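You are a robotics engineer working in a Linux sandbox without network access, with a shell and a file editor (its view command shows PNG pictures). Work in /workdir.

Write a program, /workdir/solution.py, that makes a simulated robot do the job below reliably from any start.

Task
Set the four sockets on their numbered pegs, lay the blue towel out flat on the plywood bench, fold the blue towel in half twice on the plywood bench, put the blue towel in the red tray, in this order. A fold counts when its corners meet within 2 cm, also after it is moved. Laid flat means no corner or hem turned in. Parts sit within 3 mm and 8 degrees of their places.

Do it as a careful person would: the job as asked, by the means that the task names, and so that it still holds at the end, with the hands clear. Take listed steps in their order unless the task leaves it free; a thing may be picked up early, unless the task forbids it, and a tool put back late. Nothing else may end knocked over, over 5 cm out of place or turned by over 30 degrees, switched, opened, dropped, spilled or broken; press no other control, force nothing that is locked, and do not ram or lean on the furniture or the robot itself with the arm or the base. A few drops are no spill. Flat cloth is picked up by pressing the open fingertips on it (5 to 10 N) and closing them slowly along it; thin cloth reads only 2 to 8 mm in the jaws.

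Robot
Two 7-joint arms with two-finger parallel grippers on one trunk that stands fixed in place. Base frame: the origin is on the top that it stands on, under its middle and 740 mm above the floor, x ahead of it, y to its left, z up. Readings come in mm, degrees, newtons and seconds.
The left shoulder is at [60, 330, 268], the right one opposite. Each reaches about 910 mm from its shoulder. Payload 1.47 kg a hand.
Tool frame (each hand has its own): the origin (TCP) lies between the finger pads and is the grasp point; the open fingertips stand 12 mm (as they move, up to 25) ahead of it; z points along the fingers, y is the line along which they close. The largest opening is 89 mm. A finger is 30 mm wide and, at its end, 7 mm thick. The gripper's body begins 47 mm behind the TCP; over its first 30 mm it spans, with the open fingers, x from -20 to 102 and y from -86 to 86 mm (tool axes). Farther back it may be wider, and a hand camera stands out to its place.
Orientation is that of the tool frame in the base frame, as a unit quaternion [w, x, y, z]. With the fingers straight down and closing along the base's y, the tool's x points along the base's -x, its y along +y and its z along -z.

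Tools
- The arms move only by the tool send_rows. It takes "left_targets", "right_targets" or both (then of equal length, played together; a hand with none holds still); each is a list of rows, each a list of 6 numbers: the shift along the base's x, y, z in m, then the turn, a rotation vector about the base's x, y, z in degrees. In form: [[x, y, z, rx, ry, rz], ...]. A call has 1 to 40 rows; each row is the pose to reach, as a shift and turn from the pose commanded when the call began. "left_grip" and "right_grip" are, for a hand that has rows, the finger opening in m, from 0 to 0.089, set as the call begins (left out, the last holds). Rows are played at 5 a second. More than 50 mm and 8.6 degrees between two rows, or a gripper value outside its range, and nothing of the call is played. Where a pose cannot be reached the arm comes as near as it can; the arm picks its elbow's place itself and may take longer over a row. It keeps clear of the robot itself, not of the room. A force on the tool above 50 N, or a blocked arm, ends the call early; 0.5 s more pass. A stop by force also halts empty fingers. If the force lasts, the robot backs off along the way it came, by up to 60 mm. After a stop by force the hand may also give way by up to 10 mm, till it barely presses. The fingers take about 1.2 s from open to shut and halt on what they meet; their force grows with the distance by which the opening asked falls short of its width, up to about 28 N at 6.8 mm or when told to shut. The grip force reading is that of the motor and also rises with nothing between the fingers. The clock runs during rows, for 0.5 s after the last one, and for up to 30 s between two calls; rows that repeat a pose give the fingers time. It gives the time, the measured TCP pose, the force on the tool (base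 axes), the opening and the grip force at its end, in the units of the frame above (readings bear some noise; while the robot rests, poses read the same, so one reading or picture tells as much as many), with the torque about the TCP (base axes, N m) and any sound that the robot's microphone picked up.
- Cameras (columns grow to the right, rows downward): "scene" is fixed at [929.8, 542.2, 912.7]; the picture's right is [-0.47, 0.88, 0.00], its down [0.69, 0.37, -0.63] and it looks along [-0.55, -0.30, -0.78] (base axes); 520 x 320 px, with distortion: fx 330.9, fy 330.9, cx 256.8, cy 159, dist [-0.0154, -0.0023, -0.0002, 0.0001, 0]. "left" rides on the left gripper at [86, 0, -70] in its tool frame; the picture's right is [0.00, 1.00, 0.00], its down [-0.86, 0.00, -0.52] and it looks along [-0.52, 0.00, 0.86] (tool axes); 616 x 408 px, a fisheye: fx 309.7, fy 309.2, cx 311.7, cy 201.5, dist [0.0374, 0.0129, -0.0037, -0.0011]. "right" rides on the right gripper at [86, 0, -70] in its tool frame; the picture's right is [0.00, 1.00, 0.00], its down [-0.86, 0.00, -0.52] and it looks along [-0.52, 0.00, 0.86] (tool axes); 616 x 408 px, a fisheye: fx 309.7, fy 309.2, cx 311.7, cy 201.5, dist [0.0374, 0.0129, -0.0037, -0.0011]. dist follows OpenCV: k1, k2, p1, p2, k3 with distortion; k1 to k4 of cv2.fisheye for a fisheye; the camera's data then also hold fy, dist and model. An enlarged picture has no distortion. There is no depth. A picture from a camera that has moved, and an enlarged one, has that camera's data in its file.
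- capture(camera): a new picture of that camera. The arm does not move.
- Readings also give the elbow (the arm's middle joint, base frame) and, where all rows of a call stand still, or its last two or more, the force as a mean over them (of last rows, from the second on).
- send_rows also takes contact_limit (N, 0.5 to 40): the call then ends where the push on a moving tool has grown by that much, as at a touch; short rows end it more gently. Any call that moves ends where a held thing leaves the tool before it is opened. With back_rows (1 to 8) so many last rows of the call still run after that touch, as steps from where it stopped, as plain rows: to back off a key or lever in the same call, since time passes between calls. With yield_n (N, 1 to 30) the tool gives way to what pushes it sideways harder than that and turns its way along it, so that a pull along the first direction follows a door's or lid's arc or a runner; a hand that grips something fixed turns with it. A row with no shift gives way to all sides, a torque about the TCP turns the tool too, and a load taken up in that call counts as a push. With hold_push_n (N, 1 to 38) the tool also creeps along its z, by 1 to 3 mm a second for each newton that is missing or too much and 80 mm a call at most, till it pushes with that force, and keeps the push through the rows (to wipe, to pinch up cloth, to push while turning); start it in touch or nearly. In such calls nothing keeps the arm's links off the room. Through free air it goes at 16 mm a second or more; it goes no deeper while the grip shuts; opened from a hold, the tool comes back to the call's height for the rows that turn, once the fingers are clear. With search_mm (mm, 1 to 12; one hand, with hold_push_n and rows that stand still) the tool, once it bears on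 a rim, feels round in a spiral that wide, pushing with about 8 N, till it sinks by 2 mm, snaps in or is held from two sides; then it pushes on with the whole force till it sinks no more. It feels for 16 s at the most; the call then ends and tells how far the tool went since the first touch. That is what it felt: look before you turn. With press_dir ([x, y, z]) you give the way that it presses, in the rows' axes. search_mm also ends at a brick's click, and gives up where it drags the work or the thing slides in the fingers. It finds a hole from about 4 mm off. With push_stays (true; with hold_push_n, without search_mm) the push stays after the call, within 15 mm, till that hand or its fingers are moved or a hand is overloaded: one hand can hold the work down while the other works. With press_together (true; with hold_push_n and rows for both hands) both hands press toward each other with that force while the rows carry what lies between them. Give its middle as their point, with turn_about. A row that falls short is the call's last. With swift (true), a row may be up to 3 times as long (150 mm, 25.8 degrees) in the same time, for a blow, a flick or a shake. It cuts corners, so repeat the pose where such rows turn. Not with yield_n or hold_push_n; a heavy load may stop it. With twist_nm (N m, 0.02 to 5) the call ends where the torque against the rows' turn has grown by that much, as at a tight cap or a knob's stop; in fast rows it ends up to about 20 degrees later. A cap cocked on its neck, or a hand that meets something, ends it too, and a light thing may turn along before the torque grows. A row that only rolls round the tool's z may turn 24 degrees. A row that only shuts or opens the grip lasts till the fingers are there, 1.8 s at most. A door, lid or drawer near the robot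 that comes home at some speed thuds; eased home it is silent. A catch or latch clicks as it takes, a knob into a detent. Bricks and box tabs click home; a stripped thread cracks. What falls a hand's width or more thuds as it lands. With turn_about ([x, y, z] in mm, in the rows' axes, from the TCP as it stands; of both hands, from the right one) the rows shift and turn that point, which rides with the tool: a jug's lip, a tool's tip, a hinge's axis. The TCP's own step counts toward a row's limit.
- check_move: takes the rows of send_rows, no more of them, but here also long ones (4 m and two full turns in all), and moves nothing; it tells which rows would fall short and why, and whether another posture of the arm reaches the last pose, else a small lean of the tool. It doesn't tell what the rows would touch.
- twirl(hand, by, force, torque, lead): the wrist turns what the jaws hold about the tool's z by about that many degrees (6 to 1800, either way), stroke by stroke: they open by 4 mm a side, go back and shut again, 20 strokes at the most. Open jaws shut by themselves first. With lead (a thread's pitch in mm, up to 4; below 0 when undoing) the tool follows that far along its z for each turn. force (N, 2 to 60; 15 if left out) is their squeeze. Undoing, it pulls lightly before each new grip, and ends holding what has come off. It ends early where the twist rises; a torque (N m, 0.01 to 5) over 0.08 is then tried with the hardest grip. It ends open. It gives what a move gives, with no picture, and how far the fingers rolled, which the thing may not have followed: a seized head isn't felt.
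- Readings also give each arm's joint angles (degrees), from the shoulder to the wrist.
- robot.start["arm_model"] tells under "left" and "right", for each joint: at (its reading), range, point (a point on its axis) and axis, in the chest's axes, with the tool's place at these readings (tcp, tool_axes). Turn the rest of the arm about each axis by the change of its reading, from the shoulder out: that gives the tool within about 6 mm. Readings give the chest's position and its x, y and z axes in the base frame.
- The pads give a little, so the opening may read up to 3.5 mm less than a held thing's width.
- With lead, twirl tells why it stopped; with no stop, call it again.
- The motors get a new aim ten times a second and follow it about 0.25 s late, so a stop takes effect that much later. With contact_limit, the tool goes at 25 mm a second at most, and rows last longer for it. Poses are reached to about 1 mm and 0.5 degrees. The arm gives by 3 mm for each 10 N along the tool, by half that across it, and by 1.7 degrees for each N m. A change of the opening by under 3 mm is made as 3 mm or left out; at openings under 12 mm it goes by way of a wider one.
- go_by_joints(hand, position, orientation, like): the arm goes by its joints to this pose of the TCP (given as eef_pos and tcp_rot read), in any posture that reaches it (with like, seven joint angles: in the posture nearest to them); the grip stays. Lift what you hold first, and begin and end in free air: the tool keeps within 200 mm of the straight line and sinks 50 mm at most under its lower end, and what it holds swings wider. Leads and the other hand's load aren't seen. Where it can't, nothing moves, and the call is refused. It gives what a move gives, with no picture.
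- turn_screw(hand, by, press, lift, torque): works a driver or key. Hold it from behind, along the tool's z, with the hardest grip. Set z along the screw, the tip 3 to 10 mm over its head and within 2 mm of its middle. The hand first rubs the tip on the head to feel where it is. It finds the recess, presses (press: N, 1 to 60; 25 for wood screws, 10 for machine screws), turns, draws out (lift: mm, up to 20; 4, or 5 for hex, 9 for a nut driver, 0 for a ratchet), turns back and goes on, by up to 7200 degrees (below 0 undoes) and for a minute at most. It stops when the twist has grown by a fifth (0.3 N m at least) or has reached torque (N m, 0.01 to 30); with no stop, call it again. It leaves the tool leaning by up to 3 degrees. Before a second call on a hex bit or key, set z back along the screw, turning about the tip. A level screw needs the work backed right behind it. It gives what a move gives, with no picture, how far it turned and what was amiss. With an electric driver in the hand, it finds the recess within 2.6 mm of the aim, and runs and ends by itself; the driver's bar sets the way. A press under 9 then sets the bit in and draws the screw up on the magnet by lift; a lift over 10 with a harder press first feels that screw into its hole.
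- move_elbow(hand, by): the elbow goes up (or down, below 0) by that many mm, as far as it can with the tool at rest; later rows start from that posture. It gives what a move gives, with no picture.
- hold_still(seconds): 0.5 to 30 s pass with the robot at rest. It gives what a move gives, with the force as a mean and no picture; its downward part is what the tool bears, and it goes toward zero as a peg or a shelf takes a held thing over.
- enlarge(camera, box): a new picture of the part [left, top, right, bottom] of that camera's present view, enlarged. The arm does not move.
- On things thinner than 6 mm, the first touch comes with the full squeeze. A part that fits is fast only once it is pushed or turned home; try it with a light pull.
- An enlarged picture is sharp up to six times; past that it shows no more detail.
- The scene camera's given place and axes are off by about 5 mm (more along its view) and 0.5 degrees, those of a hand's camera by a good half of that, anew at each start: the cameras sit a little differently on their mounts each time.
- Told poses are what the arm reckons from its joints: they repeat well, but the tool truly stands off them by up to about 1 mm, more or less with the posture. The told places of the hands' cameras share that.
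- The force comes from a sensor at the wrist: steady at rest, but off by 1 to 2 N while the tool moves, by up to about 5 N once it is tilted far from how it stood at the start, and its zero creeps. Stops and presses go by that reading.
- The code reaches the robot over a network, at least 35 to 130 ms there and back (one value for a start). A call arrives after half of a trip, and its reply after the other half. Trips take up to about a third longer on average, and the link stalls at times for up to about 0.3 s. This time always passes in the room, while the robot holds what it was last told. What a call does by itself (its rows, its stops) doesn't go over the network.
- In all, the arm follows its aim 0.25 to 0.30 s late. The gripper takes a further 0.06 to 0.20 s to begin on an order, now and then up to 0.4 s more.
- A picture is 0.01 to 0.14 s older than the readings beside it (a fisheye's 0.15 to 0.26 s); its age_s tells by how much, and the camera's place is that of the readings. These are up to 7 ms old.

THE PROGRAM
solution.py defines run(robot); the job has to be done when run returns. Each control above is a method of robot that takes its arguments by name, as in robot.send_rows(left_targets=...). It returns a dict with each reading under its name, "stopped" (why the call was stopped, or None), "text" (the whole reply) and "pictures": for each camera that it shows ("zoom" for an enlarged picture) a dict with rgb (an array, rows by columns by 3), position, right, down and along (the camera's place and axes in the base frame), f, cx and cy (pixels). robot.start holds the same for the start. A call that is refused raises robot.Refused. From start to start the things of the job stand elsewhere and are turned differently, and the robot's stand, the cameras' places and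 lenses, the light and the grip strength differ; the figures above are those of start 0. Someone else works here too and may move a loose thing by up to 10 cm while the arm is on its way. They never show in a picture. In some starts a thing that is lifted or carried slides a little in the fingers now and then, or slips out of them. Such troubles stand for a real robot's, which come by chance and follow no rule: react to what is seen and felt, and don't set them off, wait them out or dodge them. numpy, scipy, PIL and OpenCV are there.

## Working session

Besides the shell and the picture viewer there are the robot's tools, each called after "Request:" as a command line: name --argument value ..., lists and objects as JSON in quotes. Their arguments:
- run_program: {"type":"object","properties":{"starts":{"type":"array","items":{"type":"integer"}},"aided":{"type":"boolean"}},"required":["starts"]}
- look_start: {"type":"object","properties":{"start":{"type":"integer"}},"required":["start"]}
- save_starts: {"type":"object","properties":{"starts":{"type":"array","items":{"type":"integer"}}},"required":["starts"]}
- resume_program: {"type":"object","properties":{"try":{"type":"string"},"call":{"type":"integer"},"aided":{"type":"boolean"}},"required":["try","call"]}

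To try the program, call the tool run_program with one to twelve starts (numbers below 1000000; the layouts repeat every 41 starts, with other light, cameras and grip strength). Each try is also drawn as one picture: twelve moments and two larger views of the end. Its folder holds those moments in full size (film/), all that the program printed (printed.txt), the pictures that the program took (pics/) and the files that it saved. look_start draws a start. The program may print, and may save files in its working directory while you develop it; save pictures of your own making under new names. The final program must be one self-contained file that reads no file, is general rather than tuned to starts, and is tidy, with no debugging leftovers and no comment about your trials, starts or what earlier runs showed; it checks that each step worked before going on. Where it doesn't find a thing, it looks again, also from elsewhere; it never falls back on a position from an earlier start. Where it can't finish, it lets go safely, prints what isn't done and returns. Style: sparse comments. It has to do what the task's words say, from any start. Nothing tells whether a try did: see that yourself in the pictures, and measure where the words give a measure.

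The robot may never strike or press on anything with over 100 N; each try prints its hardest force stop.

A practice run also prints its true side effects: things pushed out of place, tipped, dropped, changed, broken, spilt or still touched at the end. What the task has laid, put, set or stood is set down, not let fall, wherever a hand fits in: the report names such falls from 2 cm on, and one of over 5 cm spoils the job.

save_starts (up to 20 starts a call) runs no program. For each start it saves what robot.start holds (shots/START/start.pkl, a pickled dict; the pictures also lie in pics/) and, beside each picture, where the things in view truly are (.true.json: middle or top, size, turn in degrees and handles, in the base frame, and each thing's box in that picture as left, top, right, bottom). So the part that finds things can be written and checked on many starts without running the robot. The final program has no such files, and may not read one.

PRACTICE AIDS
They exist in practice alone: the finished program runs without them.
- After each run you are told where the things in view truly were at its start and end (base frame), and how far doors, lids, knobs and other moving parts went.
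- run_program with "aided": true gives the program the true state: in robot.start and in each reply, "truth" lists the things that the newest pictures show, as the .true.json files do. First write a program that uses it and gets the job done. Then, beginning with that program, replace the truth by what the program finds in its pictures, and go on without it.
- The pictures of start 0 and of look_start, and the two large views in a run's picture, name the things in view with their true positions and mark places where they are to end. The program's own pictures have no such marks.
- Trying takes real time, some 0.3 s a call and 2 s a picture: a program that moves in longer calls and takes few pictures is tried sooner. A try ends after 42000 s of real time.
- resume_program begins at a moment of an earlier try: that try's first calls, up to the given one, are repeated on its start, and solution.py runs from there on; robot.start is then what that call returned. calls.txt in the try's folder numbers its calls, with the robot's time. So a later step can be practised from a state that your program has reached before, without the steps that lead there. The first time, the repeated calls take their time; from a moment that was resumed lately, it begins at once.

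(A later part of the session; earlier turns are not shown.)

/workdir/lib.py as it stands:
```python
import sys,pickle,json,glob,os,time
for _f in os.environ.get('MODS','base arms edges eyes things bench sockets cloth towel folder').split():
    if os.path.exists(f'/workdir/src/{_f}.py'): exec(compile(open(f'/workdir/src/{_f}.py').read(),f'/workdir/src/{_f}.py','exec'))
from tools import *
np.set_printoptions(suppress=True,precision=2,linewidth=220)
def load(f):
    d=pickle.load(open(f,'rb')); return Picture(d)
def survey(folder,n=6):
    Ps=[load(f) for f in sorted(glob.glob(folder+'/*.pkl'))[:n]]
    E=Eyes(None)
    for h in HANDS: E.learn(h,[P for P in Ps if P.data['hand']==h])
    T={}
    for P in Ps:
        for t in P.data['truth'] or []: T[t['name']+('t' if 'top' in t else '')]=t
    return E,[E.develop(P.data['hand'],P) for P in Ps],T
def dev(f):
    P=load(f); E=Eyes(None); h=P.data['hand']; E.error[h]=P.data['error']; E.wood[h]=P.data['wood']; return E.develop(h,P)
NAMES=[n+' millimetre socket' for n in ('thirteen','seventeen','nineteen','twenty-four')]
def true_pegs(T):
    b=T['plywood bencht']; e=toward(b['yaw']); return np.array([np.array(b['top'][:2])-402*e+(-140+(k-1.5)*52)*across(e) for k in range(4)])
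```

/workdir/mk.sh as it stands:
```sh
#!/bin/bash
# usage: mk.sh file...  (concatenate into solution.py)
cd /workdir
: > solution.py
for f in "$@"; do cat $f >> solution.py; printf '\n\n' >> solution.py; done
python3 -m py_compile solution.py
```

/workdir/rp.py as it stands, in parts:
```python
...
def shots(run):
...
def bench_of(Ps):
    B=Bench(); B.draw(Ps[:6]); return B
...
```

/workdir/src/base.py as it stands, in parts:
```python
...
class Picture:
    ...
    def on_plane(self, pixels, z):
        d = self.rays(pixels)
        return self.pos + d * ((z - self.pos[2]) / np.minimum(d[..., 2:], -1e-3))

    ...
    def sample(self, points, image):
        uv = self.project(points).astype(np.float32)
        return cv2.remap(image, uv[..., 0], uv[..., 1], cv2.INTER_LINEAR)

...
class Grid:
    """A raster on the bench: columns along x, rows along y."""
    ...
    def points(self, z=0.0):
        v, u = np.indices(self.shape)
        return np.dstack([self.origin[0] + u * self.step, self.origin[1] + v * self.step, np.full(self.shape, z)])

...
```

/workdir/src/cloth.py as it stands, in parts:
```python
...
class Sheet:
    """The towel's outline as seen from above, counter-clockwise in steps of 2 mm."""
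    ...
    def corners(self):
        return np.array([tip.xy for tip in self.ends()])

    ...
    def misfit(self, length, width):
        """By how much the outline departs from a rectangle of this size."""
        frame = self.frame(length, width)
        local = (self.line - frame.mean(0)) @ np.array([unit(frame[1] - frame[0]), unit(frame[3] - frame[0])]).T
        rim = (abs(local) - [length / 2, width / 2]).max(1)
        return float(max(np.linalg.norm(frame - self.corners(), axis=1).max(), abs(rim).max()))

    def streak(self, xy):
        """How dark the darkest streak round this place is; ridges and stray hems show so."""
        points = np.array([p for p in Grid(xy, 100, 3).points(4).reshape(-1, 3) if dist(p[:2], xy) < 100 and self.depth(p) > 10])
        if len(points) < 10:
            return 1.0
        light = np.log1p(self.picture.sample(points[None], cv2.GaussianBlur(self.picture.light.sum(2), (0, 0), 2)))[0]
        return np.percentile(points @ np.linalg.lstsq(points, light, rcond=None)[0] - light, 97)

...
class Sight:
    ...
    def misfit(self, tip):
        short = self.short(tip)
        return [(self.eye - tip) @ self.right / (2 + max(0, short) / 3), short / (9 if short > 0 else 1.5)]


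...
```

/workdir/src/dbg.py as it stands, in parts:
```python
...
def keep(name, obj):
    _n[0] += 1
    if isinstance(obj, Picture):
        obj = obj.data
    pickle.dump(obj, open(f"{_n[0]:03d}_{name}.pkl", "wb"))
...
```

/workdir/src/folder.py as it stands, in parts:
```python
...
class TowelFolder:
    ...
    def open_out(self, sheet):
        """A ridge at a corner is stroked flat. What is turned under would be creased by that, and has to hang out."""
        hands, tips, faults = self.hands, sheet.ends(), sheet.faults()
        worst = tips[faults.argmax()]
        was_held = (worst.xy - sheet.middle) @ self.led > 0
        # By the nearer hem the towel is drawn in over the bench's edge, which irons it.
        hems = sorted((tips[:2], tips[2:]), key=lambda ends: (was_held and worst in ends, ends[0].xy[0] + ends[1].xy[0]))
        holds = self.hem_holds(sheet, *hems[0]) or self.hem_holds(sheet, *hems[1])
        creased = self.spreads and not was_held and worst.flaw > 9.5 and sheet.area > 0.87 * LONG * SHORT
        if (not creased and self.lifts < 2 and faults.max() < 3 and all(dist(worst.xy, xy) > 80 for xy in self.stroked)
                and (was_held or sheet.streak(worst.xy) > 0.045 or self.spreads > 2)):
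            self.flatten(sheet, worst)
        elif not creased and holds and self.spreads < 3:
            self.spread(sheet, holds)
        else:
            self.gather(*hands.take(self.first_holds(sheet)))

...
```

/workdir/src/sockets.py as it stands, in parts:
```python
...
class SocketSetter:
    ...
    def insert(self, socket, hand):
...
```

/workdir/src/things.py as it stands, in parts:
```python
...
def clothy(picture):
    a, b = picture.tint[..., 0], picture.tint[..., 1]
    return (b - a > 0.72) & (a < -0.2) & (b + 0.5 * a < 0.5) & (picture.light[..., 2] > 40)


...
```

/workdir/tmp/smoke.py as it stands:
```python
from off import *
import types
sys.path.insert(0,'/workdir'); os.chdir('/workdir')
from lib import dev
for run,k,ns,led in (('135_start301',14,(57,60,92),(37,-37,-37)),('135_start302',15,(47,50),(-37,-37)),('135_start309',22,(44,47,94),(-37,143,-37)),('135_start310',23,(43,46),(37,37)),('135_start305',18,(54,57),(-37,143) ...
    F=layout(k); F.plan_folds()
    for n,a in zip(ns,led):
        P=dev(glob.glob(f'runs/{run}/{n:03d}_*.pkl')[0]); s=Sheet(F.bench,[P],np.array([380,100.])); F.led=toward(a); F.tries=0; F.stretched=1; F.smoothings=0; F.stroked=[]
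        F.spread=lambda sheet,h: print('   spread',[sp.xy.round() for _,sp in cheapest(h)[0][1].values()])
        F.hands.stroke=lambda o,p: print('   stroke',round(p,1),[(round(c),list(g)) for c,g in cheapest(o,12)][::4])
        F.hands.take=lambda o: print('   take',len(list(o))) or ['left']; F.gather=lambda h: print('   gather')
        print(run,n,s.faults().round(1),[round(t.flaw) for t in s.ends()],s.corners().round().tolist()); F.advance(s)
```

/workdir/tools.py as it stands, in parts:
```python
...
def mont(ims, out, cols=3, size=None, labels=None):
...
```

```bash
cd /workdir && cat tmp/dgeo.py; cat tmp/off.py; cat tmp/dmap.py; cd tmp && timeout 200 python3 dgeo.py
```

```text
from off import *
ims=[]
for k in (2,38):
    F=layout(k); H=F.hands; A=F.arms
    print(k,F.stand,F.bench.corners.round(),F.tray.middle,F.tray.yaw,H.centre,H.spot,A.shoulder)
    for ends,inw in F.sides(): print('  side',ends.round().tolist(),[round((A.shoulder[h][:2]-ends[0])@inw) for h in HANDS])
    im=np.dstack([F.bench.wall*200,np.clip(H.room,0,200)+40*F.bench.top,(F.bench.relief>0)*120]).astype(np.uint8)
    for h in HANDS:
        c=tuple(F.bench.grid.cells(A.shoulder[h][:2]).astype(int).tolist())
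        for r in (60,720,880): cv2.circle(im,c,r//5,(255,255,255),1)
    ims.append(cv2.resize(im[::-1],None,fx=2,fy=2))
cv2.imwrite('m.png',np.hstack(ims))
import sys,glob,pickle,time,json,os; sys.path.insert(0,'/workdir'); os.chdir('/workdir/tmp')
from solution import *
def things(k):
    out={}
    for f in sorted(glob.glob(f'/workdir/shots/{k}/pics/*.true.json')):
        for t in json.load(open(f))['things']:
            if 'top' in t or t['name'] not in out: out[t['name']]=t
    return out
def layout(k):
    T=things(k); b=T['plywood bench']; c=np.array(b['top'][:2]); e=toward(b['yaw'])
    A=Arms.__new__(Arms); A.shoulder={'left':np.array([60,330,268.]),'right':np.array([60,-330,268.])}; A.now={'t':0}
    W=Worker.__new__(Worker); W.arms=A; W.eyes=None; W.bench=B=Bench()
    L,S=np.array(b['size'])/2+5
    B.corners=np.array([c+i*L*e+j*S*across(e) for i,j in ((-1,-1),(1,-1),(1,1),(-1,1))])
    xy=B.grid.points()[...,:2]-c; B.top=(abs(xy@e)<L)&(abs(xy@across(e))<S); B.wall=xy@across(e)>S-15
    B.cloth=np.zeros_like(B.top)
    B.rail=Rail(c-402*e-140*across(e),b['yaw']+90); B.sockets={k: Socket(k, at(B.rail.peg(k), 12)) for k in range(4)}
    F=TowelFolder(W); F.tray=Tray.__new__(Tray); t=T['red tray']; F.tray.middle=np.array(t['top'][:2]); F.tray.yaw=t['yaw']+90; F.hands.map_room(F.tray)
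    F.stand={45:'A',90:'B',-90:'D'}[round(b['yaw'])]; F.find_edge=lambda e,i:e
    return F
if __name__=='__main__':
  ims=[]
  for k in range(41):
    F=layout(k); t=time.time(); F.plan_folds(); P=F.fold_places; B=F.bench; H=F.hands
    print(k,F.stand,B.corners.mean(0).round(),F.tray.middle.round(),round(F.tray.yaw),len(P),round(time.time()-t,1),[(round(c,1),p.keeper[0],p.skew,p.near.round().tolist()) for c,p in P[:1]],sorted({(p.keeper[0],p.skew) for c,p in P}))
    im=np.zeros(B.grid.shape+(3,),np.uint8); im[B.top]=(120,160,200); im[H.clear<0]=(0,0,160); im[B.wall]=(160,80,0)
    for c,p in P[:1]:
        q=np.array([p.near,p.far,p.far+225*p.n,p.near+225*p.n]); cv2.polylines(im,[(B.grid.cells(q)).astype(np.int32)],True,(255,255,255),1)
    im=np.ascontiguousarray(im[::-1][60:300,60:235]); cv2.putText(im,str(k),(0,15),0,0.5,(255,255,255)); ims.append(im)
  while len(ims)%9: ims.append(0*ims[0])
  cv2.imwrite('m.png',np.vstack([np.hstack(ims[i:i+9]) for i in range(0,len(ims),9)]))
from off import *
ims=[]
for k in (2,38,13,0):
    F=layout(k); B=F.bench; H=F.hands
    print(k,B.corners.round().tolist(),F.tray.middle,F.tray.yaw,H.centre,H.spot)
    im=np.zeros(B.grid.shape+(3,),np.uint8); im[B.top]=(120,160,200); im[H.clear<0]=(0,0,160); im[B.wall]=(160,80,0)
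    ims.append(cv2.resize(np.ascontiguousarray(im[::-1]),None,fx=1.4,fy=1.4))
cv2.imwrite('m.png',np.hstack(ims)); print(ims[0].shape,B.grid.step)
2 D [[ -50.  400.]
 [ -50. -900.]
 [ 650. -900.]
 [ 650.  400.]] [ 208. -663.] -2.0 [ 380. -300.] [300. -60.] {'left': array([ 60., 330., 268.]), 'right': array([  60., -330.,  268.])}
  side [[-50.0, 400.0], [-50.0, -900.0]] [110, 110]
  side [[-50.0, -900.0], [650.0, -900.0]] [1230, 570]
  side [[650.0, -900.0], [650.0, 400.0]] [590, 590]
  side [[650.0, 400.0], [-50.0, 400.0]] [70, 730]
38 D [[ -50.  400.]
 [ -50. -900.]
 [ 650. -900.]
 [ 650.  400.]] [ 216. -684.] -24.0 [ 380. -320.] [300. -60.] {'left': array([ 60., 330., 268.]), 'right': array([  60., -330.,  268.])}
  side [[-50.0, 400.0], [-50.0, -900.0]] [110, 110]
  side [[-50.0, -900.0], [650.0, -900.0]] [1230, 570]
  side [[650.0, -900.0], [650.0, 400.0]] [590, 590]
  side [[650.0, 400.0], [-50.0, 400.0]] [70, 730]
```

View /workdir/runs/135_start325/film/11_682s.png

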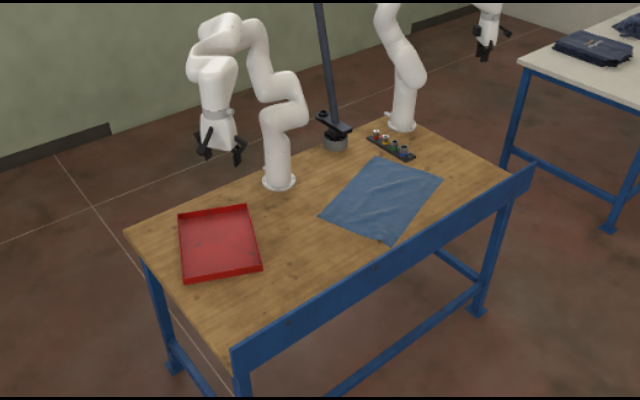

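```bash
cd /workdir && sed -i 's/not creased/not stubborn/; s/^        creased = /        stubborn = /' src/folder.py && sed -n 54,72p src/folder.py && ./mk.sh src/{base,arms,edges,eyes,things,bench,sockets,cloth,towel,folder,main}.py; sed -i -e :a -e '/^\n*$/{$d;N;ba' -e '}' solution.py; diff solution.py sol_136.py; cd tmp && timeout 250 python3 smoke.py | cut -c1-200; cd ..; cp solution.py sol_138.py; cp -r src src_bak138; grep -n "open(\|pickle\|truth\|import " solution.py | head -20
```

```text
    def open_out(self, sheet):
        """A ridge at a corner is stroked flat. What is turned under would be creased by that, and has to hang out."""
        hands, tips, faults = self.hands, sheet.ends(), sheet.faults()
        worst = tips[faults.argmax()]
        was_held = (worst.xy - sheet.middle) @ self.led > 0
        # By the nearer hem the towel is drawn in over the bench's edge, which irons it.
        hems = sorted((tips[:2], tips[2:]), key=lambda ends: (was_held and worst in ends, ends[0].xy[0] + ends[1].xy[0]))
        holds = self.hem_holds(sheet, *hems[0]) or self.hem_holds(sheet, *hems[1])
        stubborn = self.spreads and not was_held and worst.flaw > 9.5 and sheet.area > 0.87 * LONG * SHORT
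        if (not stubborn and self.lifts < 2 and faults.max() < 3 and all(dist(worst.xy, xy) > 80 for xy in self.stroked)
                and (was_held or sheet.streak(worst.xy) > 0.045 or self.spreads > 2)):
            self.flatten(sheet, worst)
        elif not stubborn and holds and self.spreads < 3:
            self.spread(sheet, holds)
        else:
            self.gather(*hands.take(self.first_holds(sheet)))

    def flatten(self, sheet, tip):
1592c1592
< HELD, FIRM, LAYER = 1.25, 1.85, 1.1
---
> HELD, LAYER = 1.25, 1.1
1900c1900
<         """Where layers may lie on each other, a light press takes only the top one. A scant pinch is taken anew."""
---
>         """Where layers may lie on each other, a light press takes only the top one."""
1912c1912
<             poses = {hand: p for hand, p in poses.items() if arms.width(hand) < FIRM}
---
>             poses = {hand: p for hand, p in poses.items() if arms.width(hand) < HELD}
2247c2247
< PATIENCE = 3600  # Seconds after which the towel is not gathered anew.
---
> PATIENCE = 1200  # Seconds after which the towel is not gathered anew.
2291c2291
<         if self.lifts > 1 or sheet.faults().max() > min(0.96 + 0.02 * self.tries, 1.25) + 0.3 * bool(self.smoothings):
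---
>         if self.lifts > 1 or sheet.faults().max() > min(0.96 + 0.04 * self.tries, 1.45) + 0.3 * bool(self.smoothings):
2309,2310c2309
<         stubborn = self.spreads and not was_held and worst.flaw > 9.5 and sheet.area > 0.87 * LONG * SHORT
<         if (not stubborn and self.lifts < 2 and faults.max() < 3 and all(dist(worst.xy, xy) > 80 for xy in self.stroked)
---
>         if (self.lifts < 2 and faults.max() < 3 and all(dist(worst.xy, xy) > 80 for xy in self.stroked)
2313c2312
<         elif not stubborn and holds and self.spreads < 3:
---
>         elif holds and self.spreads < 3:
135_start301 57 [2.7 2.9 1.4 0.8] [4, 14, 10, 4] [[110.0, 260.0], [368.0, -56.0], [611.0, 82.0], [344.0, 429.0]]
   spread [array([335., 392.]), array([574.,  90.])]
135_start301 60 [1.7 2.2 1.3 0.5] [3, 14, 11, 3] [[408.0, 325.0], [140.0, 1.0], [330.0, -204.0], [622.0, 131.0]]
   spread [array([411., 287.]), array([177.,  -7.])]
135_start301 92 [3.4 1.4 0.7 3.3] [14, 8, 5, 6] [[449.0, 320.0], [135.0, 8.0], [352.0, -169.0], [638.0, 164.0]]
   spread [array([444., 282.]), array([173.,  10.])]
135_start302 47 [4.2 3.9 0.9 2.6] [22, 4, 4, 13] [[410.0, 288.0], [137.0, 7.0], [364.0, -170.0], [638.0, 171.0]]
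   spread [array([601., 163.]), array([ 356., -133.])]
135_start302 50 [2.6 0.4 0.6 2.8] [3, 3, 3, 7] [[435.0, 312.0], [125.0, -15.0], [343.0, -205.0], [625.0, 145.0]]
   stroke 8 [(0, ['left']), (4, ['right']), (6, ['right'])]
135_start309 44 [3.4 1.2 0.7 3.4] [12, 5, 2, 6] [[433.0, 324.0], [136.0, -2.0], [364.0, -172.0], [633.0, 183.0]]
   spread [array([428., 286.]), array([174.,   2.])]
135_start309 47 [1.8 1.  0.4 1.7] [13, 5, 2, 3] [[432.0, 385.0], [146.0, 42.0], [381.0, -125.0], [647.0, 230.0]]
   stroke 8 [(0, ['left']), (20, ['left']), (25, ['left'])]
135_start309 94 [1.5 1.9 2.1 1.5] [13, 6, 6, 6] [[414.0, 326.0], [136.0, -23.0], [354.0, -169.0], [633.0, 171.0]]
   stroke 8 [(0, ['right']), (4, ['left']), (5, ['right'])]
135_start310 43 [0.6 0.5 0.6 1. ] [4, 3, 6, 8] [[103.0, 265.0], [386.0, -82.0], [608.0, 90.0], [330.0, 428.0]]
   stroke 8 [(0, ['left']), (10, ['left']), (38, ['left'])]
135_start310 46 [0.5 0.6 0.7 0.7] [4, 6, 3, 3] [[121.0, 260.0], [384.0, -96.0], [599.0, 92.0], [337.0, 441.0]]
   stroke 2.9 [(100, ['left']), (102, ['left']), (103, ['left'])]
135_start305 54 [5.  0.8 0.7 5.4] [3, 3, 2, 24] [[419.0, 276.0], [107.0, -43.0], [336.0, -219.0], [593.0, 139.0]]
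   spread [array([419., 238.]), array([145., -40.])]
135_start305 57 [1.2 2.8 2.7 0.8] [5, 5, 3, 8] [[384.0, 338.0], [119.0, -14.0], [310.0, -178.0], [602.0, 157.0]]
   stroke 8 [(0, ['left']), (4, ['right']), (12, ['left'])]
1:import contextlib
2:import copy
3:import functools
4:import itertools
5:import math
7:import cv2
8:import numpy as np
9:from scipy import ndimage, optimize, spatial
10:from scipy.spatial.transform import Rotation
2434:                return self.lay_open(hem.inside, 440)
2459:        self.lay_open(sheet.middle - hands.line()[0], max(hands.line()[2] + 9, LONG - 52))
2461:    def lay_open(self, inside, longest):
```

Request:
run_program --starts '[322,323,324,326,327,328,329,330,331,332,333,335]'

```text
start 322: the program ran to its end; ended at 880 s after 524 calls; force stops 0; side effects: none; picture: runs/138_start322/film.png
truly, at the start (base frame, mm): thirteen millimetre socket middle [261.0, 8.0, 19.0], turned -178.0 degrees; seventeen millimetre socket middle [215.0, 86.0, 19.0], turned 166.0 degrees; nineteen millimetre socket middle [177.0, 138.0, 19.0], turned -107.0 degrees; twenty-four millimetre socket middle [340.0, 23.0, 19.0], turned -86.0 degrees; blue towel middle [428.0, 133.0, 19.0], its own corners [[400.0, 100.0, 1.0], [542.0, 145.0, 1.0], [502.0, 189.0, 25.0], [276.0, 136.0, 1.0]], 25% lying open; plywood bench top [318.0, 247.0, 0.0], turned 45.0 degrees; red tray top [576.0, 445.0, 4.0], turned 47.0 degrees; red tray middle [576.0, 445.0, 15.0], turned 47.0 degrees
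truly, at the end (base frame, mm): thirteen millimetre socket middle [188.0, -191.0, 31.0], turned 134.0 degrees; seventeen millimetre socket middle [151.0, -154.0, 31.0], turned -135.0 degrees; nineteen millimetre socket middle [115.0, -117.0, 31.0], turned -45.0 degrees; twenty-four millimetre socket middle [78.0, -80.0, 31.0], turned -46.0 degrees; blue towel middle [580.0, 452.0, 8.0], its own corners [[450.0, 470.0, 7.0], [452.0, 467.0, 5.0], [457.0, 479.0, 10.0], [450.0, 476.0, 7.0]], 26% lying open; plywood bench top [318.0, 247.0, 0.0], turned 45.0 degrees; red tray top [576.0, 445.0, 4.0], turned 47.0 degrees
Setback at 344 s: the towel slipped.

start 323: the program ran to its end; ended at 682 s after 418 calls; force stops 0; side effects: none; picture: runs/138_start323/film.png
truly, at the start (base frame, mm): thirteen millimetre socket middle [132.0, 69.0, 19.0], turned 106.0 degrees; seventeen millimetre socket middle [208.0, 63.0, 19.0], turned -78.0 degrees; nineteen millimetre socket middle [159.0, 119.0, 19.0], turned -85.0 degrees; twenty-four millimetre socket middle [282.0, -5.0, 19.0], turned 68.0 degrees; blue towel middle [421.0, 140.0, 15.0], its own corners [[385.0, 96.0, 1.0], [521.0, 166.0, 1.0], [482.0, 209.0, 24.0], [288.0, 12.0, 1.0]], 28% lying open; plywood bench top [318.0, 247.0, 0.0], turned 45.0 degrees; red tray top [567.0, 411.0, 4.0], turned 62.0 degrees; red tray middle [567.0, 411.0, 15.0], turned 62.0 degrees
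truly, at the end (base frame, mm): thirteen millimetre socket middle [189.0, -191.0, 31.0], turned 135.0 degrees; seventeen millimetre socket middle [152.0, -154.0, 31.0], turned 46.0 degrees; nineteen millimetre socket middle [115.0, -117.0, 31.0], turned -44.0 degrees; twenty-four millimetre socket middle [78.0, -80.0, 31.0], turned 135.0 degrees; blue towel middle [570.0, 426.0, 8.0], its own corners [[442.0, 410.0, 7.0], [442.0, 401.0, 7.0], [447.0, 415.0, 10.0], [438.0, 404.0, 8.0]], 26% lying open; plywood bench top [318.0, 247.0, 0.0], turned 45.0 degrees; red tray top [567.0, 411.0, 4.0], turned 62.0 degrees

start 324: the program ran to its end; ended at 638 s after 379 calls; force stops 0; side effects: none; picture: runs/138_start324/film.png
truly, at the start (base frame, mm): thirteen millimetre socket middle [326.0, 32.0, 19.0], turned 3.0 degrees; seventeen millimetre socket middle [358.0, -96.0, 19.0], turned 176.0 degrees; nineteen millimetre socket middle [97.0, 196.0, 19.0], turned 172.0 degrees; twenty-four millimetre socket middle [290.0, -176.0, 19.0], turned -132.0 degrees; blue towel middle [415.0, 233.0, 18.0], its own corners [[364.0, 195.0, 1.0], [524.0, 236.0, 1.0], [496.0, 292.0, 14.0], [265.0, 205.0, 1.0]], 26% lying open; plywood bench top [318.0, 247.0, 0.0], turned 45.0 degrees; red tray top [665.0, 546.0, 4.0], turned 62.0 degrees; red tray middle [665.0, 546.0, 15.0], turned 62.0 degrees
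truly, at the end (base frame, mm): thirteen millimetre socket middle [188.0, -190.0, 31.0], turned -45.0 degrees; seventeen millimetre socket middle [151.0, -154.0, 31.0], turned -133.0 degrees; nineteen millimetre socket middle [115.0, -118.0, 31.0], turned -43.0 degrees; twenty-four millimetre socket middle [78.0, -81.0, 31.0], turned -49.0 degrees; blue towel middle [661.0, 554.0, 8.0], its own corners [[531.0, 536.0, 7.0], [530.0, 532.0, 5.0], [536.0, 543.0, 11.0], [530.0, 536.0, 9.0]], 26% lying open; plywood bench top [318.0, 247.0, 0.0], turned 45.0 degrees; red tray top [665.0, 546.0, 4.0], turned 62.0 degrees

start 326: the program ran to its end; ended at 644 s after 394 calls; force stops 0; side effects: none; picture: runs/138_start326/film.png
truly, at the start (base frame, mm): thirteen millimetre socket middle [317.0, -8.0, 19.0], turned 165.0 degrees; seventeen millimetre socket middle [213.0, -48.0, 19.0], turned 64.0 degrees; nineteen millimetre socket middle [114.0, 192.0, 19.0], turned -125.0 degrees; twenty-four millimetre socket middle [67.0, 138.0, 19.0], turned 51.0 degrees; blue towel middle [441.0, 116.0, 16.0], its own corners [[399.0, 68.0, 1.0], [551.0, 133.0, 1.0], [506.0, 176.0, 20.0], [305.0, 89.0, 1.0]], 26% lying open; plywood bench top [318.0, 247.0, 0.0], turned 45.0 degrees; red tray top [674.0, 466.0, 4.0], turned 68.0 degrees; red tray middle [674.0, 466.0, 15.0], turned 68.0 degrees
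truly, at the end (base frame, mm): thirteen millimetre socket middle [188.0, -191.0, 31.0], turned 135.0 degrees; seventeen millimetre socket middle [152.0, -154.0, 31.0], turned 45.0 degrees; nineteen millimetre socket middle [115.0, -117.0, 31.0], turned -45.0 degrees; twenty-four millimetre socket middle [78.0, -81.0, 31.0], turned 135.0 degrees; blue towel middle [673.0, 482.0, 8.0], its own corners [[548.0, 448.0, 8.0], [549.0, 458.0, 9.0], [546.0, 447.0, 5.0], [545.0, 450.0, 6.0]], 26% lying open; plywood bench top [318.0, 247.0, 0.0], turned 45.0 degrees; red tray top [674.0, 466.0, 4.0], turned 68.0 degrees

start 327: the program ran to its end; ended at 540 s after 357 calls; force stops 0; side effects: none; picture: runs/138_start327/film.png
truly, at the start (base frame, mm): thirteen millimetre socket middle [232.0, -143.0, 19.0], turned 2.0 degrees; seventeen millimetre socket middle [149.0, -26.0, 19.0], turned -48.0 degrees; nineteen millimetre socket middle [350.0, -135.0, 19.0], turned 158.0 degrees; twenty-four millimetre socket middle [141.0, 47.0, 19.0], turned -169.0 degrees; blue towel middle [467.0, 168.0, 15.0], its own corners [[415.0, 135.0, 1.0], [575.0, 163.0, 1.0], [543.0, 212.0, 26.0], [326.0, 168.0, 1.0]], 25% lying open; plywood bench top [318.0, 247.0, 0.0], turned 45.0 degrees; red tray top [616.0, 524.0, 4.0], turned 55.0 degrees
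truly, at the end (base frame, mm): thirteen millimetre socket middle [188.0, -190.0, 31.0], turned 44.0 degrees; seventeen millimetre socket middle [151.0, -154.0, 31.0], turned -45.0 degrees; nineteen millimetre socket middle [115.0, -117.0, 31.0], turned 134.0 degrees; twenty-four millimetre socket middle [78.0, -80.0, 31.0], turned -136.0 degrees; blue towel middle [618.0, 530.0, 8.0], its own corners [[487.0, 522.0, 5.0], [484.0, 529.0, 5.0], [490.0, 527.0, 9.0], [492.0, 529.0, 10.0]], 26% lying open; plywood bench top [318.0, 247.0, 0.0], turned 45.0 degrees; red tray top [616.0, 524.0, 4.0], turned 55.0 degrees

start 328: the program ran to its end; ended at 582 s after 345 calls; force stops 0; side effects: none; picture: runs/138_start328/film.png
truly, at the start (base frame, mm): thirteen millimetre socket middle [221.0, 5.0, 19.0], turned 171.0 degrees; seventeen millimetre socket middle [188.0, -43.0, 19.0], turned -121.0 degrees; nineteen millimetre socket middle [294.0, -32.0, 19.0], turned 137.0 degrees; twenty-four millimetre socket middle [128.0, 136.0, 19.0], turned -59.0 degrees; blue towel middle [443.0, 139.0, 16.0], its own corners [[408.0, 83.0, 1.0], [549.0, 162.0, 1.0], [514.0, 208.0, 23.0], [303.0, 75.0, 1.0]], 28% lying open; plywood bench top [318.0, 247.0, 0.0], turned 45.0 degrees; red tray top [542.0, 450.0, 4.0], turned 56.0 degrees; red tray middle [542.0, 450.0, 15.0], turned 56.0 degrees
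truly, at the end (base frame, mm): thirteen millimetre socket middle [188.0, -191.0, 31.0], turned 135.0 degrees; seventeen millimetre socket middle [151.0, -154.0, 31.0], turned -135.0 degrees; nineteen millimetre socket middle [115.0, -117.0, 31.0], turned 136.0 degrees; twenty-four millimetre socket middle [78.0, -81.0, 31.0], turned 48.0 degrees; blue towel middle [549.0, 464.0, 8.0], its own corners [[420.0, 463.0, 7.0], [418.0, 458.0, 6.0], [423.0, 466.0, 13.0], [415.0, 462.0, 9.0]], 26% lying open; plywood bench top [318.0, 247.0, 0.0], turned 45.0 degrees; red tray top [542.0, 450.0, 4.0], turned 56.0 degrees

start 329: the program ran to its end; ended at 1075 s after 668 calls; force stops 0; side effects: none; picture: runs/138_start329/film.png
truly, at the start (base frame, mm): thirteen millimetre socket middle [214.0, 53.0, 19.0], turned 105.0 degrees; seventeen millimetre socket middle [307.0, 3.0, 19.0], turned -24.0 degrees; nineteen millimetre socket middle [269.0, -128.0, 19.0], turned 45.0 degrees; twenty-four millimetre socket middle [165.0, 97.0, 19.0], turned -89.0 degrees; blue towel middle [378.0, 228.0, 15.0], its own corners [[322.0, 214.0, 1.0], [474.0, 193.0, 1.0], [456.0, 256.0, 13.0], [237.0, 257.0, 1.0]], 25% lying open; plywood bench top [318.0, 247.0, 0.0], turned 45.0 degrees; red tray top [630.0, 457.0, 4.0], turned 27.0 degrees
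truly, at the end (base frame, mm): thirteen millimetre socket middle [188.0, -190.0, 31.0], turned 134.0 degrees; seventeen millimetre socket middle [152.0, -154.0, 31.0], turned -45.0 degrees; nineteen millimetre socket middle [115.0, -117.0, 31.0], turned 46.0 degrees; twenty-four millimetre socket middle [78.0, -80.0, 31.0], turned -45.0 degrees; blue towel middle [639.0, 464.0, 8.0], its own corners [[527.0, 530.0, 10.0], [545.0, 521.0, 5.0], [530.0, 527.0, 14.0], [523.0, 528.0, 12.0]], 26% lying open; plywood bench top [318.0, 247.0, 0.0], turned 45.0 degrees; red tray top [630.0, 457.0, 4.0], turned 27.0 degrees
Setback at 677 s: the towel slipped.

start 330: the program ran to its end; ended at 404 s after 268 calls; force stops 0; side effects: none; picture: runs/138_start330/film.png
truly, at the start (base frame, mm): thirteen millimetre socket middle [350.0, 121.0, 19.0], turned 144.0 degrees; seventeen millimetre socket middle [129.0, 98.0, 19.0], turned 173.0 degrees; nineteen millimetre socket middle [216.0, -82.0, 19.0], turned 142.0 degrees; twenty-four millimetre socket middle [267.0, -21.0, 19.0], turned 171.0 degrees; blue towel middle [245.0, -216.0, 15.0], its own corners [[253.0, -162.0, 1.0], [166.0, -295.0, 1.0], [230.0, -305.0, 19.0], [325.0, -88.0, 1.0]], 26% lying open; plywood bench top [300.0, -250.0, 0.0], turned -90.0 degrees; red tray top [208.0, -663.0, 4.0], turned -92.0 degrees; red tray middle [208.0, -663.0, 15.0], turned -92.0 degrees
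truly, at the end (base frame, mm): thirteen millimetre socket middle [82.0, 152.0, 31.0], turned 90.0 degrees; seventeen millimetre socket middle [134.0, 152.0, 31.0], turned -179.0 degrees; nineteen millimetre socket middle [186.0, 152.0, 31.0], turned 179.0 degrees; twenty-four millimetre socket middle [238.0, 152.0, 31.0], turned -178.0 degrees; blue towel middle [409.0, -190.0, 1.0], its own corners [[582.0, 15.0, 1.0], [528.0, -435.0, 1.0], [236.0, -393.0, 1.0], [292.0, 58.0, 1.0]], 98% lying open; plywood bench top [300.0, -250.0, 0.0], turned -90.0 degrees; red tray top [208.0, -663.0, 4.0], turned -92.0 degrees; red tray middle [208.0, -663.0, 15.0], turned -92.0 degrees
Setback at 400 s: no edge of the bench is within reach to fold at.
Not done: laying out, folding and stowing the towel (the towel is not folded).

start 331: the program ran to its end; ended at 706 s after 441 calls; force stops 0; side effects: none; picture: runs/138_start331/film.png
truly, at the start (base frame, mm): thirteen millimetre socket middle [334.0, -87.0, 19.0], turned -30.0 degrees; seventeen millimetre socket middle [231.0, 64.0, 19.0], turned 93.0 degrees; nineteen millimetre socket middle [351.0, 40.0, 19.0], turned 35.0 degrees; twenty-four millimetre socket middle [140.0, -26.0, 19.0], turned 165.0 degrees; blue towel middle [390.0, 137.0, 18.0], its own corners [[348.0, 77.0, 3.0], [497.0, 156.0, 1.0], [451.0, 201.0, 21.0], [238.0, 85.0, 1.0]], 24% lying open; plywood bench top [318.0, 247.0, 0.0], turned 45.0 degrees; red tray top [616.0, 393.0, 4.0], turned 26.0 degrees; red tray middle [616.0, 393.0, 15.0], turned 26.0 degrees
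truly, at the end (base frame, mm): thirteen millimetre socket middle [188.0, -191.0, 31.0], turned -47.0 degrees; seventeen millimetre socket middle [151.0, -154.0, 31.0], turned 135.0 degrees; nineteen millimetre socket middle [114.0, -117.0, 31.0], turned 45.0 degrees; twenty-four millimetre socket middle [78.0, -80.0, 31.0], turned 134.0 degrees; blue towel middle [621.0, 404.0, 8.0], its own corners [[506.0, 461.0, 11.0], [509.0, 463.0, 13.0], [502.0, 460.0, 5.0], [503.0, 458.0, 7.0]], 26% lying open; plywood bench top [318.0, 247.0, 0.0], turned 45.0 degrees; red tray top [616.0, 393.0, 4.0], turned 26.0 degrees
Setback at 428 s: the pinch is empty.

start 332: the program ran to its end; ended at 1676 s after 1113 calls; force stops 0; side effects: none; picture: runs/138_start332/film.png
truly, at the start (base frame, mm): thirteen millimetre socket middle [206.0, 113.0, 19.0], turned -134.0 degrees; seventeen millimetre socket middle [261.0, -33.0, 19.0], turned -46.0 degrees; nineteen millimetre socket middle [329.0, -20.0, 19.0], turned -150.0 degrees; twenty-four millimetre socket middle [84.0, 179.0, 19.0], turned 121.0 degrees; blue towel middle [428.0, 205.0, 19.0], its own corners [[410.0, 175.0, 1.0], [549.0, 215.0, 1.0], [517.0, 263.0, 1.0], [284.0, 240.0, 1.0]], 27% lying open; plywood bench top [318.0, 247.0, 0.0], turned 45.0 degrees; red tray top [557.0, 451.0, 4.0], turned 43.0 degrees; red tray middle [557.0, 451.0, 15.0], turned 43.0 degrees
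truly, at the end (base frame, mm): thirteen millimetre socket middle [189.0, -191.0, 31.0], turned -135.0 degrees; seventeen millimetre socket middle [152.0, -154.0, 31.0], turned -45.0 degrees; nineteen millimetre socket middle [115.0, -117.0, 31.0], turned -134.0 degrees; twenty-four millimetre socket middle [78.0, -81.0, 31.0], turned -136.0 degrees; blue towel middle [564.0, 461.0, 8.0], its own corners [[435.0, 489.0, 7.0], [440.0, 495.0, 11.0], [436.0, 490.0, 13.0], [462.0, 497.0, 19.0]], 25% lying open; plywood bench top [318.0, 247.0, 0.0], turned 45.0 degrees; red tray top [557.0, 451.0, 4.0], turned 43.0 degrees
Setback at 347 s: the towel is out of reach.
Setback at 359 s: the towel is out of reach.

start 333: the program ran to its end; ended at 639 s after 409 calls; force stops 0; side effects: none; picture: runs/138_start333/film.png
truly, at the start (base frame, mm): thirteen millimetre socket middle [234.0, 83.0, 19.0], turned -156.0 degrees; seventeen millimetre socket middle [320.0, -147.0, 19.0], turned -44.0 degrees; nineteen millimetre socket middle [256.0, -164.0, 19.0], turned 147.0 degrees; twenty-four millimetre socket middle [294.0, -60.0, 19.0], turned 43.0 degrees; blue towel middle [423.0, 107.0, 16.0], its own corners [[388.0, 64.0, 1.0], [523.0, 133.0, 1.0], [485.0, 177.0, 15.0], [301.0, 42.0, 1.0]], 26% lying open; plywood bench top [318.0, 247.0, 0.0], turned 45.0 degrees; red tray top [637.0, 469.0, 4.0], turned 52.0 degrees; red tray middle [637.0, 469.0, 15.0], turned 52.0 degrees
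truly, at the end (base frame, mm): thirteen millimetre socket middle [188.0, -190.0, 31.0], turned -134.0 degrees; seventeen millimetre socket middle [151.0, -154.0, 31.0], turned -45.0 degrees; nineteen millimetre socket middle [115.0, -117.0, 31.0], turned -135.0 degrees; twenty-four millimetre socket middle [78.0, -80.0, 31.0], turned 44.0 degrees; blue towel middle [640.0, 473.0, 8.0], its own corners [[509.0, 478.0, 5.0], [508.0, 482.0, 7.0], [509.0, 480.0, 10.0], [515.0, 486.0, 11.0]], 26% lying open; plywood bench top [318.0, 247.0, 0.0], turned 45.0 degrees; red tray top [637.0, 469.0, 4.0], turned 52.0 degrees

start 335: the program ran to its end; ended at 816 s after 500 calls; force stops 0; side effects: none; picture: runs/138_start335/film.png
truly, at the start (base frame, mm): thirteen millimetre socket middle [75.0, 16.0, 19.0], turned 43.0 degrees; seventeen millimetre socket middle [285.0, -185.0, 19.0], turned -86.0 degrees; nineteen millimetre socket middle [129.0, 147.0, 19.0], turned 145.0 degrees; twenty-four millimetre socket middle [236.0, -88.0, 19.0], turned -150.0 degrees; blue towel middle [381.0, 144.0, 16.0], its own corners [[342.0, 88.0, 1.0], [489.0, 168.0, 1.0], [450.0, 202.0, 24.0], [233.0, 94.0, 1.0]], 26% lying open; plywood bench top [318.0, 247.0, 0.0], turned 45.0 degrees; red tray top [602.0, 400.0, 4.0], turned 60.0 degrees; red tray middle [602.0, 400.0, 15.0], turned 60.0 degrees
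truly, at the end (base frame, mm): thirteen millimetre socket middle [189.0, -191.0, 31.0], turned 45.0 degrees; seventeen millimetre socket middle [151.0, -154.0, 31.0], turned -45.0 degrees; nineteen millimetre socket middle [115.0, -117.0, 31.0], turned -134.0 degrees; twenty-four millimetre socket middle [78.0, -81.0, 31.0], turned 132.0 degrees; blue towel middle [610.0, 406.0, 8.0], its own corners [[479.0, 397.0, 5.0], [477.0, 403.0, 8.0], [479.0, 398.0, 9.0], [483.0, 406.0, 11.0]], 26% lying open; plywood bench top [318.0, 247.0, 0.0], turned 45.0 degrees; red tray top [602.0, 400.0, 4.0], turned 60.0 degrees
```

```bash
cd /workdir && cat > tmp/fin.py <<'EOF'
import sys; sys.path.insert(0,'/workdir')
from rp import *
import pickle
ims=[];lab=[];keep={}
for run in sys.argv[1:]:
    Ps=shots(run); B=bench_of(Ps)
    last=[P for P in Ps[-9:] if P.axes[2][2]<-0.4]
    keep[run]=(B,Ps[-9:])
    P=Ps[-1]
    s=Sheet(B,[P],P.on_plane(P.c-[0,30],0)[:2])
    G=Grid(s.middle,150,0.75); im=bgr(P.sample(G.points(6),P.rgb))
    m=P.sample(G.points(6),clothy(P).astype(np.uint8))>0; g=im.astype(np.float32).sum(2); g/=np.median(g[m]); im//=2; im[m]=np.clip((g[m]-0.6)/0.7*255,0,255)[:,None]
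    ims.append(np.ascontiguousarray(im[::-1])); lab.append(run[4:]+' m%.0f z%.0f '%(s.misfit(225,146),P.tcp[2])+' '.join('%.0f'%(1000*s.streak(c)) for c in s.corners()))
mont(ims,'tmp/m.png',4,400,lab)
EOF
time python3 tmp/fin.py 138_{329,332,322,323,324,326,327,328,331,333,335}
```

```text
real	0m19.850s
user	0m17.847s
sys	0m1.753s
```

View /workdir/tmp/m.png

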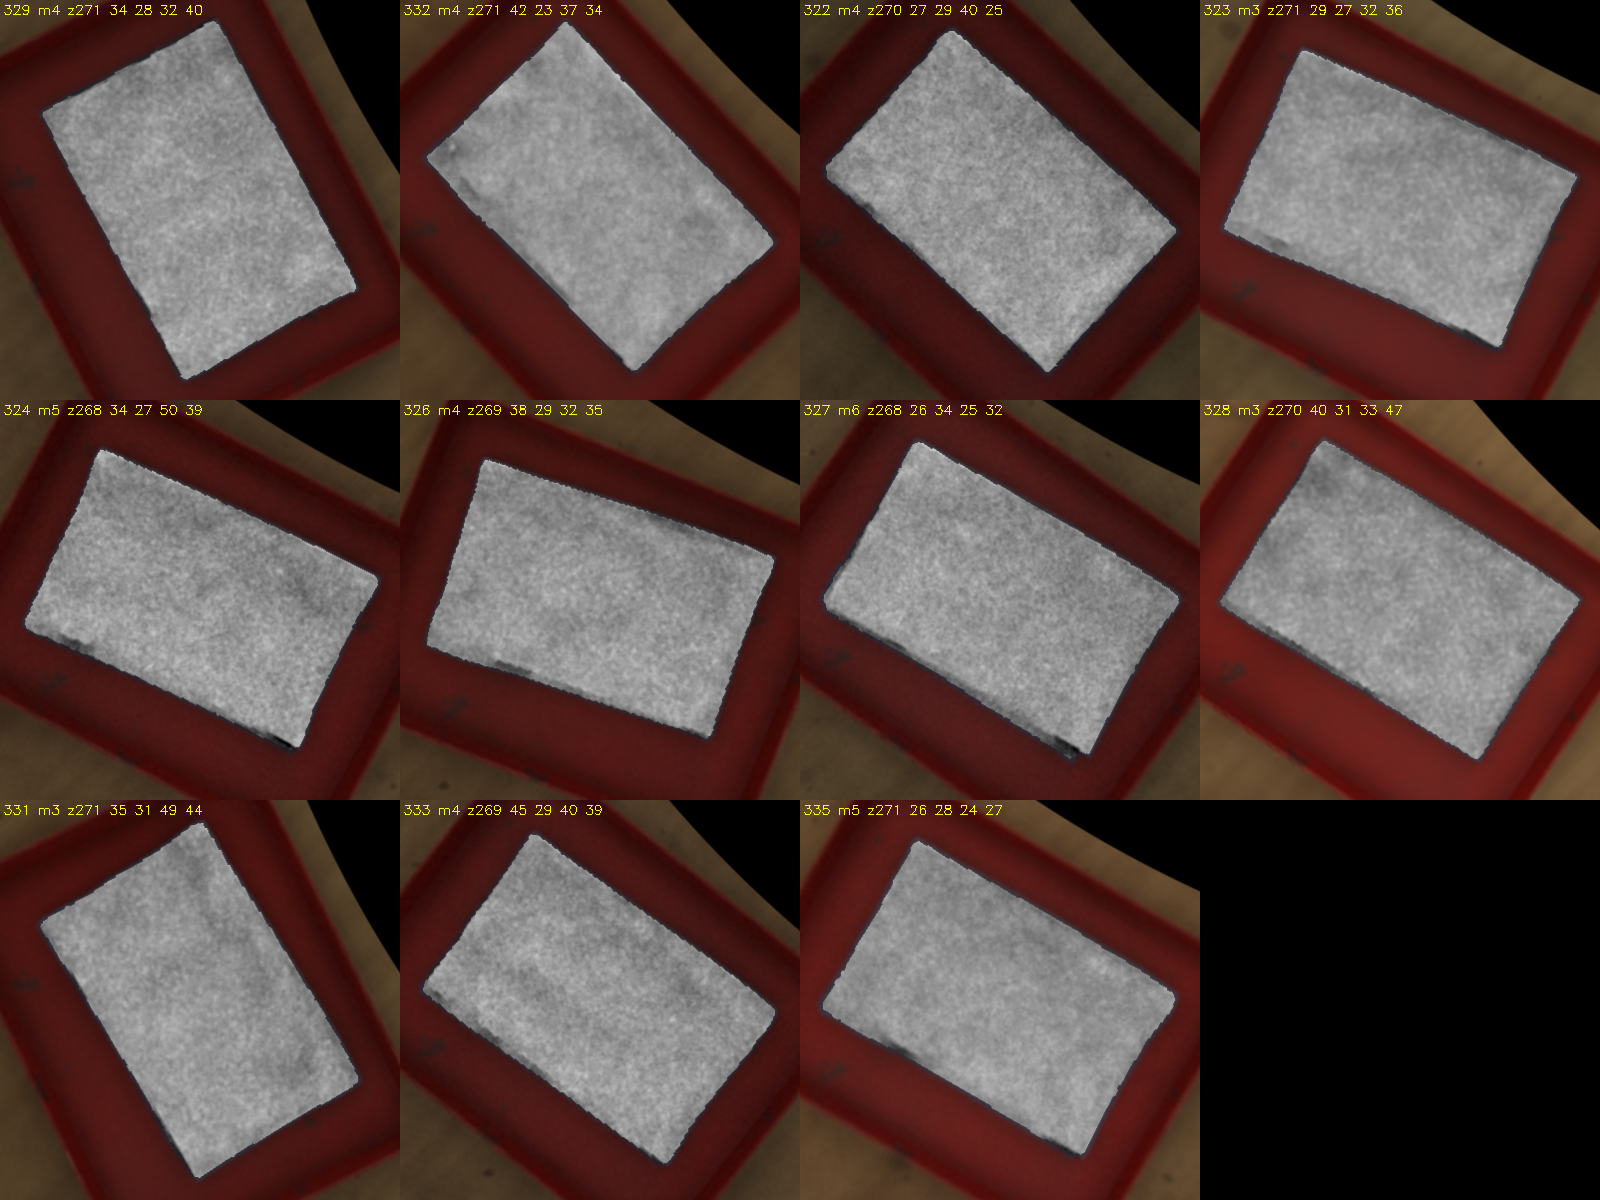

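```bash
cd /workdir && (python3 rp.py 0 138_{322,323,324,326,327,328,331,333,335} &  python3 rp.py 4 138_329:780-2000 138_332:1300-2000; wait)
```

```text
138_329 e 171:25% g C C C P g 325:91%/f5.5/s-22 g g 390:97%/f2.2/s-17 g 411:98%/f2.3/s-19 g g 474:96%/f3.4/s-12 g C C C C C . e e !677! C C C P g 831:96%/f5.2/s37 g g 897:99%/f0.8/s7 g g P 994:26%/m4 e e g 1071:26%/m3
138_332 e 168:27% g C C C P g 341:98%/f2.7/s21 !347! 355:97%/f2.8/s19 !359! 366:97%/f2.8/s19 g C C P C P C P g 660:96%/f3.0/s25 . g 737:90%/f2.8/s-4 g 757:90%/f2.0/s6 g g 816:87%/f4.6/s13 g g 883:98%/f1.5/s16 g 918:98%/f1.3/s9 g C C P C P g 1131:90%/f4.5/s73 g C C C C C P C C P g 1391:92%/f3.8/s-32 g g 1462:98%/f0.9/s-17 g g 1495:99%/f0.6/s2 g g P 1590:26%/m5 e e g 1672:25%/m4
138_322 e 160:24% g C C P g 316:78% . g !344! C C e C C e e 561:89%/f7.4/s-37 g g 622:99%/f0.5/s-8 g g 654:95%/f0.6/s25 g g 689:99%/f0.5/s10 g g e e e e e 873:25%/m4
138_323 236:28% e 256:27% g C C P C C P g 482:98%/f0.6/s20 g g 510:96%/f0.6/s-23 g g P 598:26%/m4 e e g 679:25%/m2
138_324 e 205:25% g C C C P C P g 429:97%/f0.7/s20 g g 462:97%/f0.6/s-15 g g P 557:25%/m3 e e g 634:25%/m4
138_326 e 172:25% g C C C P C P g 392:94%/f2.7/s-25 g 413:95%/f1.1/s-30 g 443:99%/f0.5/s-11 g g 473:98%/f0.6/s12 g g P 569:25%/m3 e e g 641:25%/m3
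138_327 e 138:24% g C C C C C . . P g 331:98%/f0.6/s-14 g g 363:95%/f0.6/s25 g g P 460:25%/m3 e e g 536:26%/m6
138_328 e 169:28% g C C P C P g 378:98%/f0.6/s14 g g 407:99%/f0.6/s-12 g g P 493:25%/m3 e e g 577:25%/m3
138_331 e 172:25% g C C C P C C P g 398:92%/f4.9/s-34 g g !428! 444:93%/f3.4/s-32 g . 498:99%/f0.5/s-11 g g 527:97%/f0.7/s14 g g P 622:25%/m4 e e g 702:25%/m3
138_333 e 151:25% g C C C C P g 320:93%/f2.1/s-29 g 345:93%/f1.7/s-27 g g 410:99%/f1.4/s0 g 436:99%/f0.7/s-17 g g 467:99%/f0.5/s8 g g P 559:25%/m4 e e g 635:25%/m3
138_335 225:28% e 239:25% g C C C P C P C P g 507:77% g g 570:99%/f0.6/s-6 g g 603:99%/f0.5/s2 g g 633:97%/f0.6/s16 g g P 732:25%/m4 e e g 813:25%/m4
```

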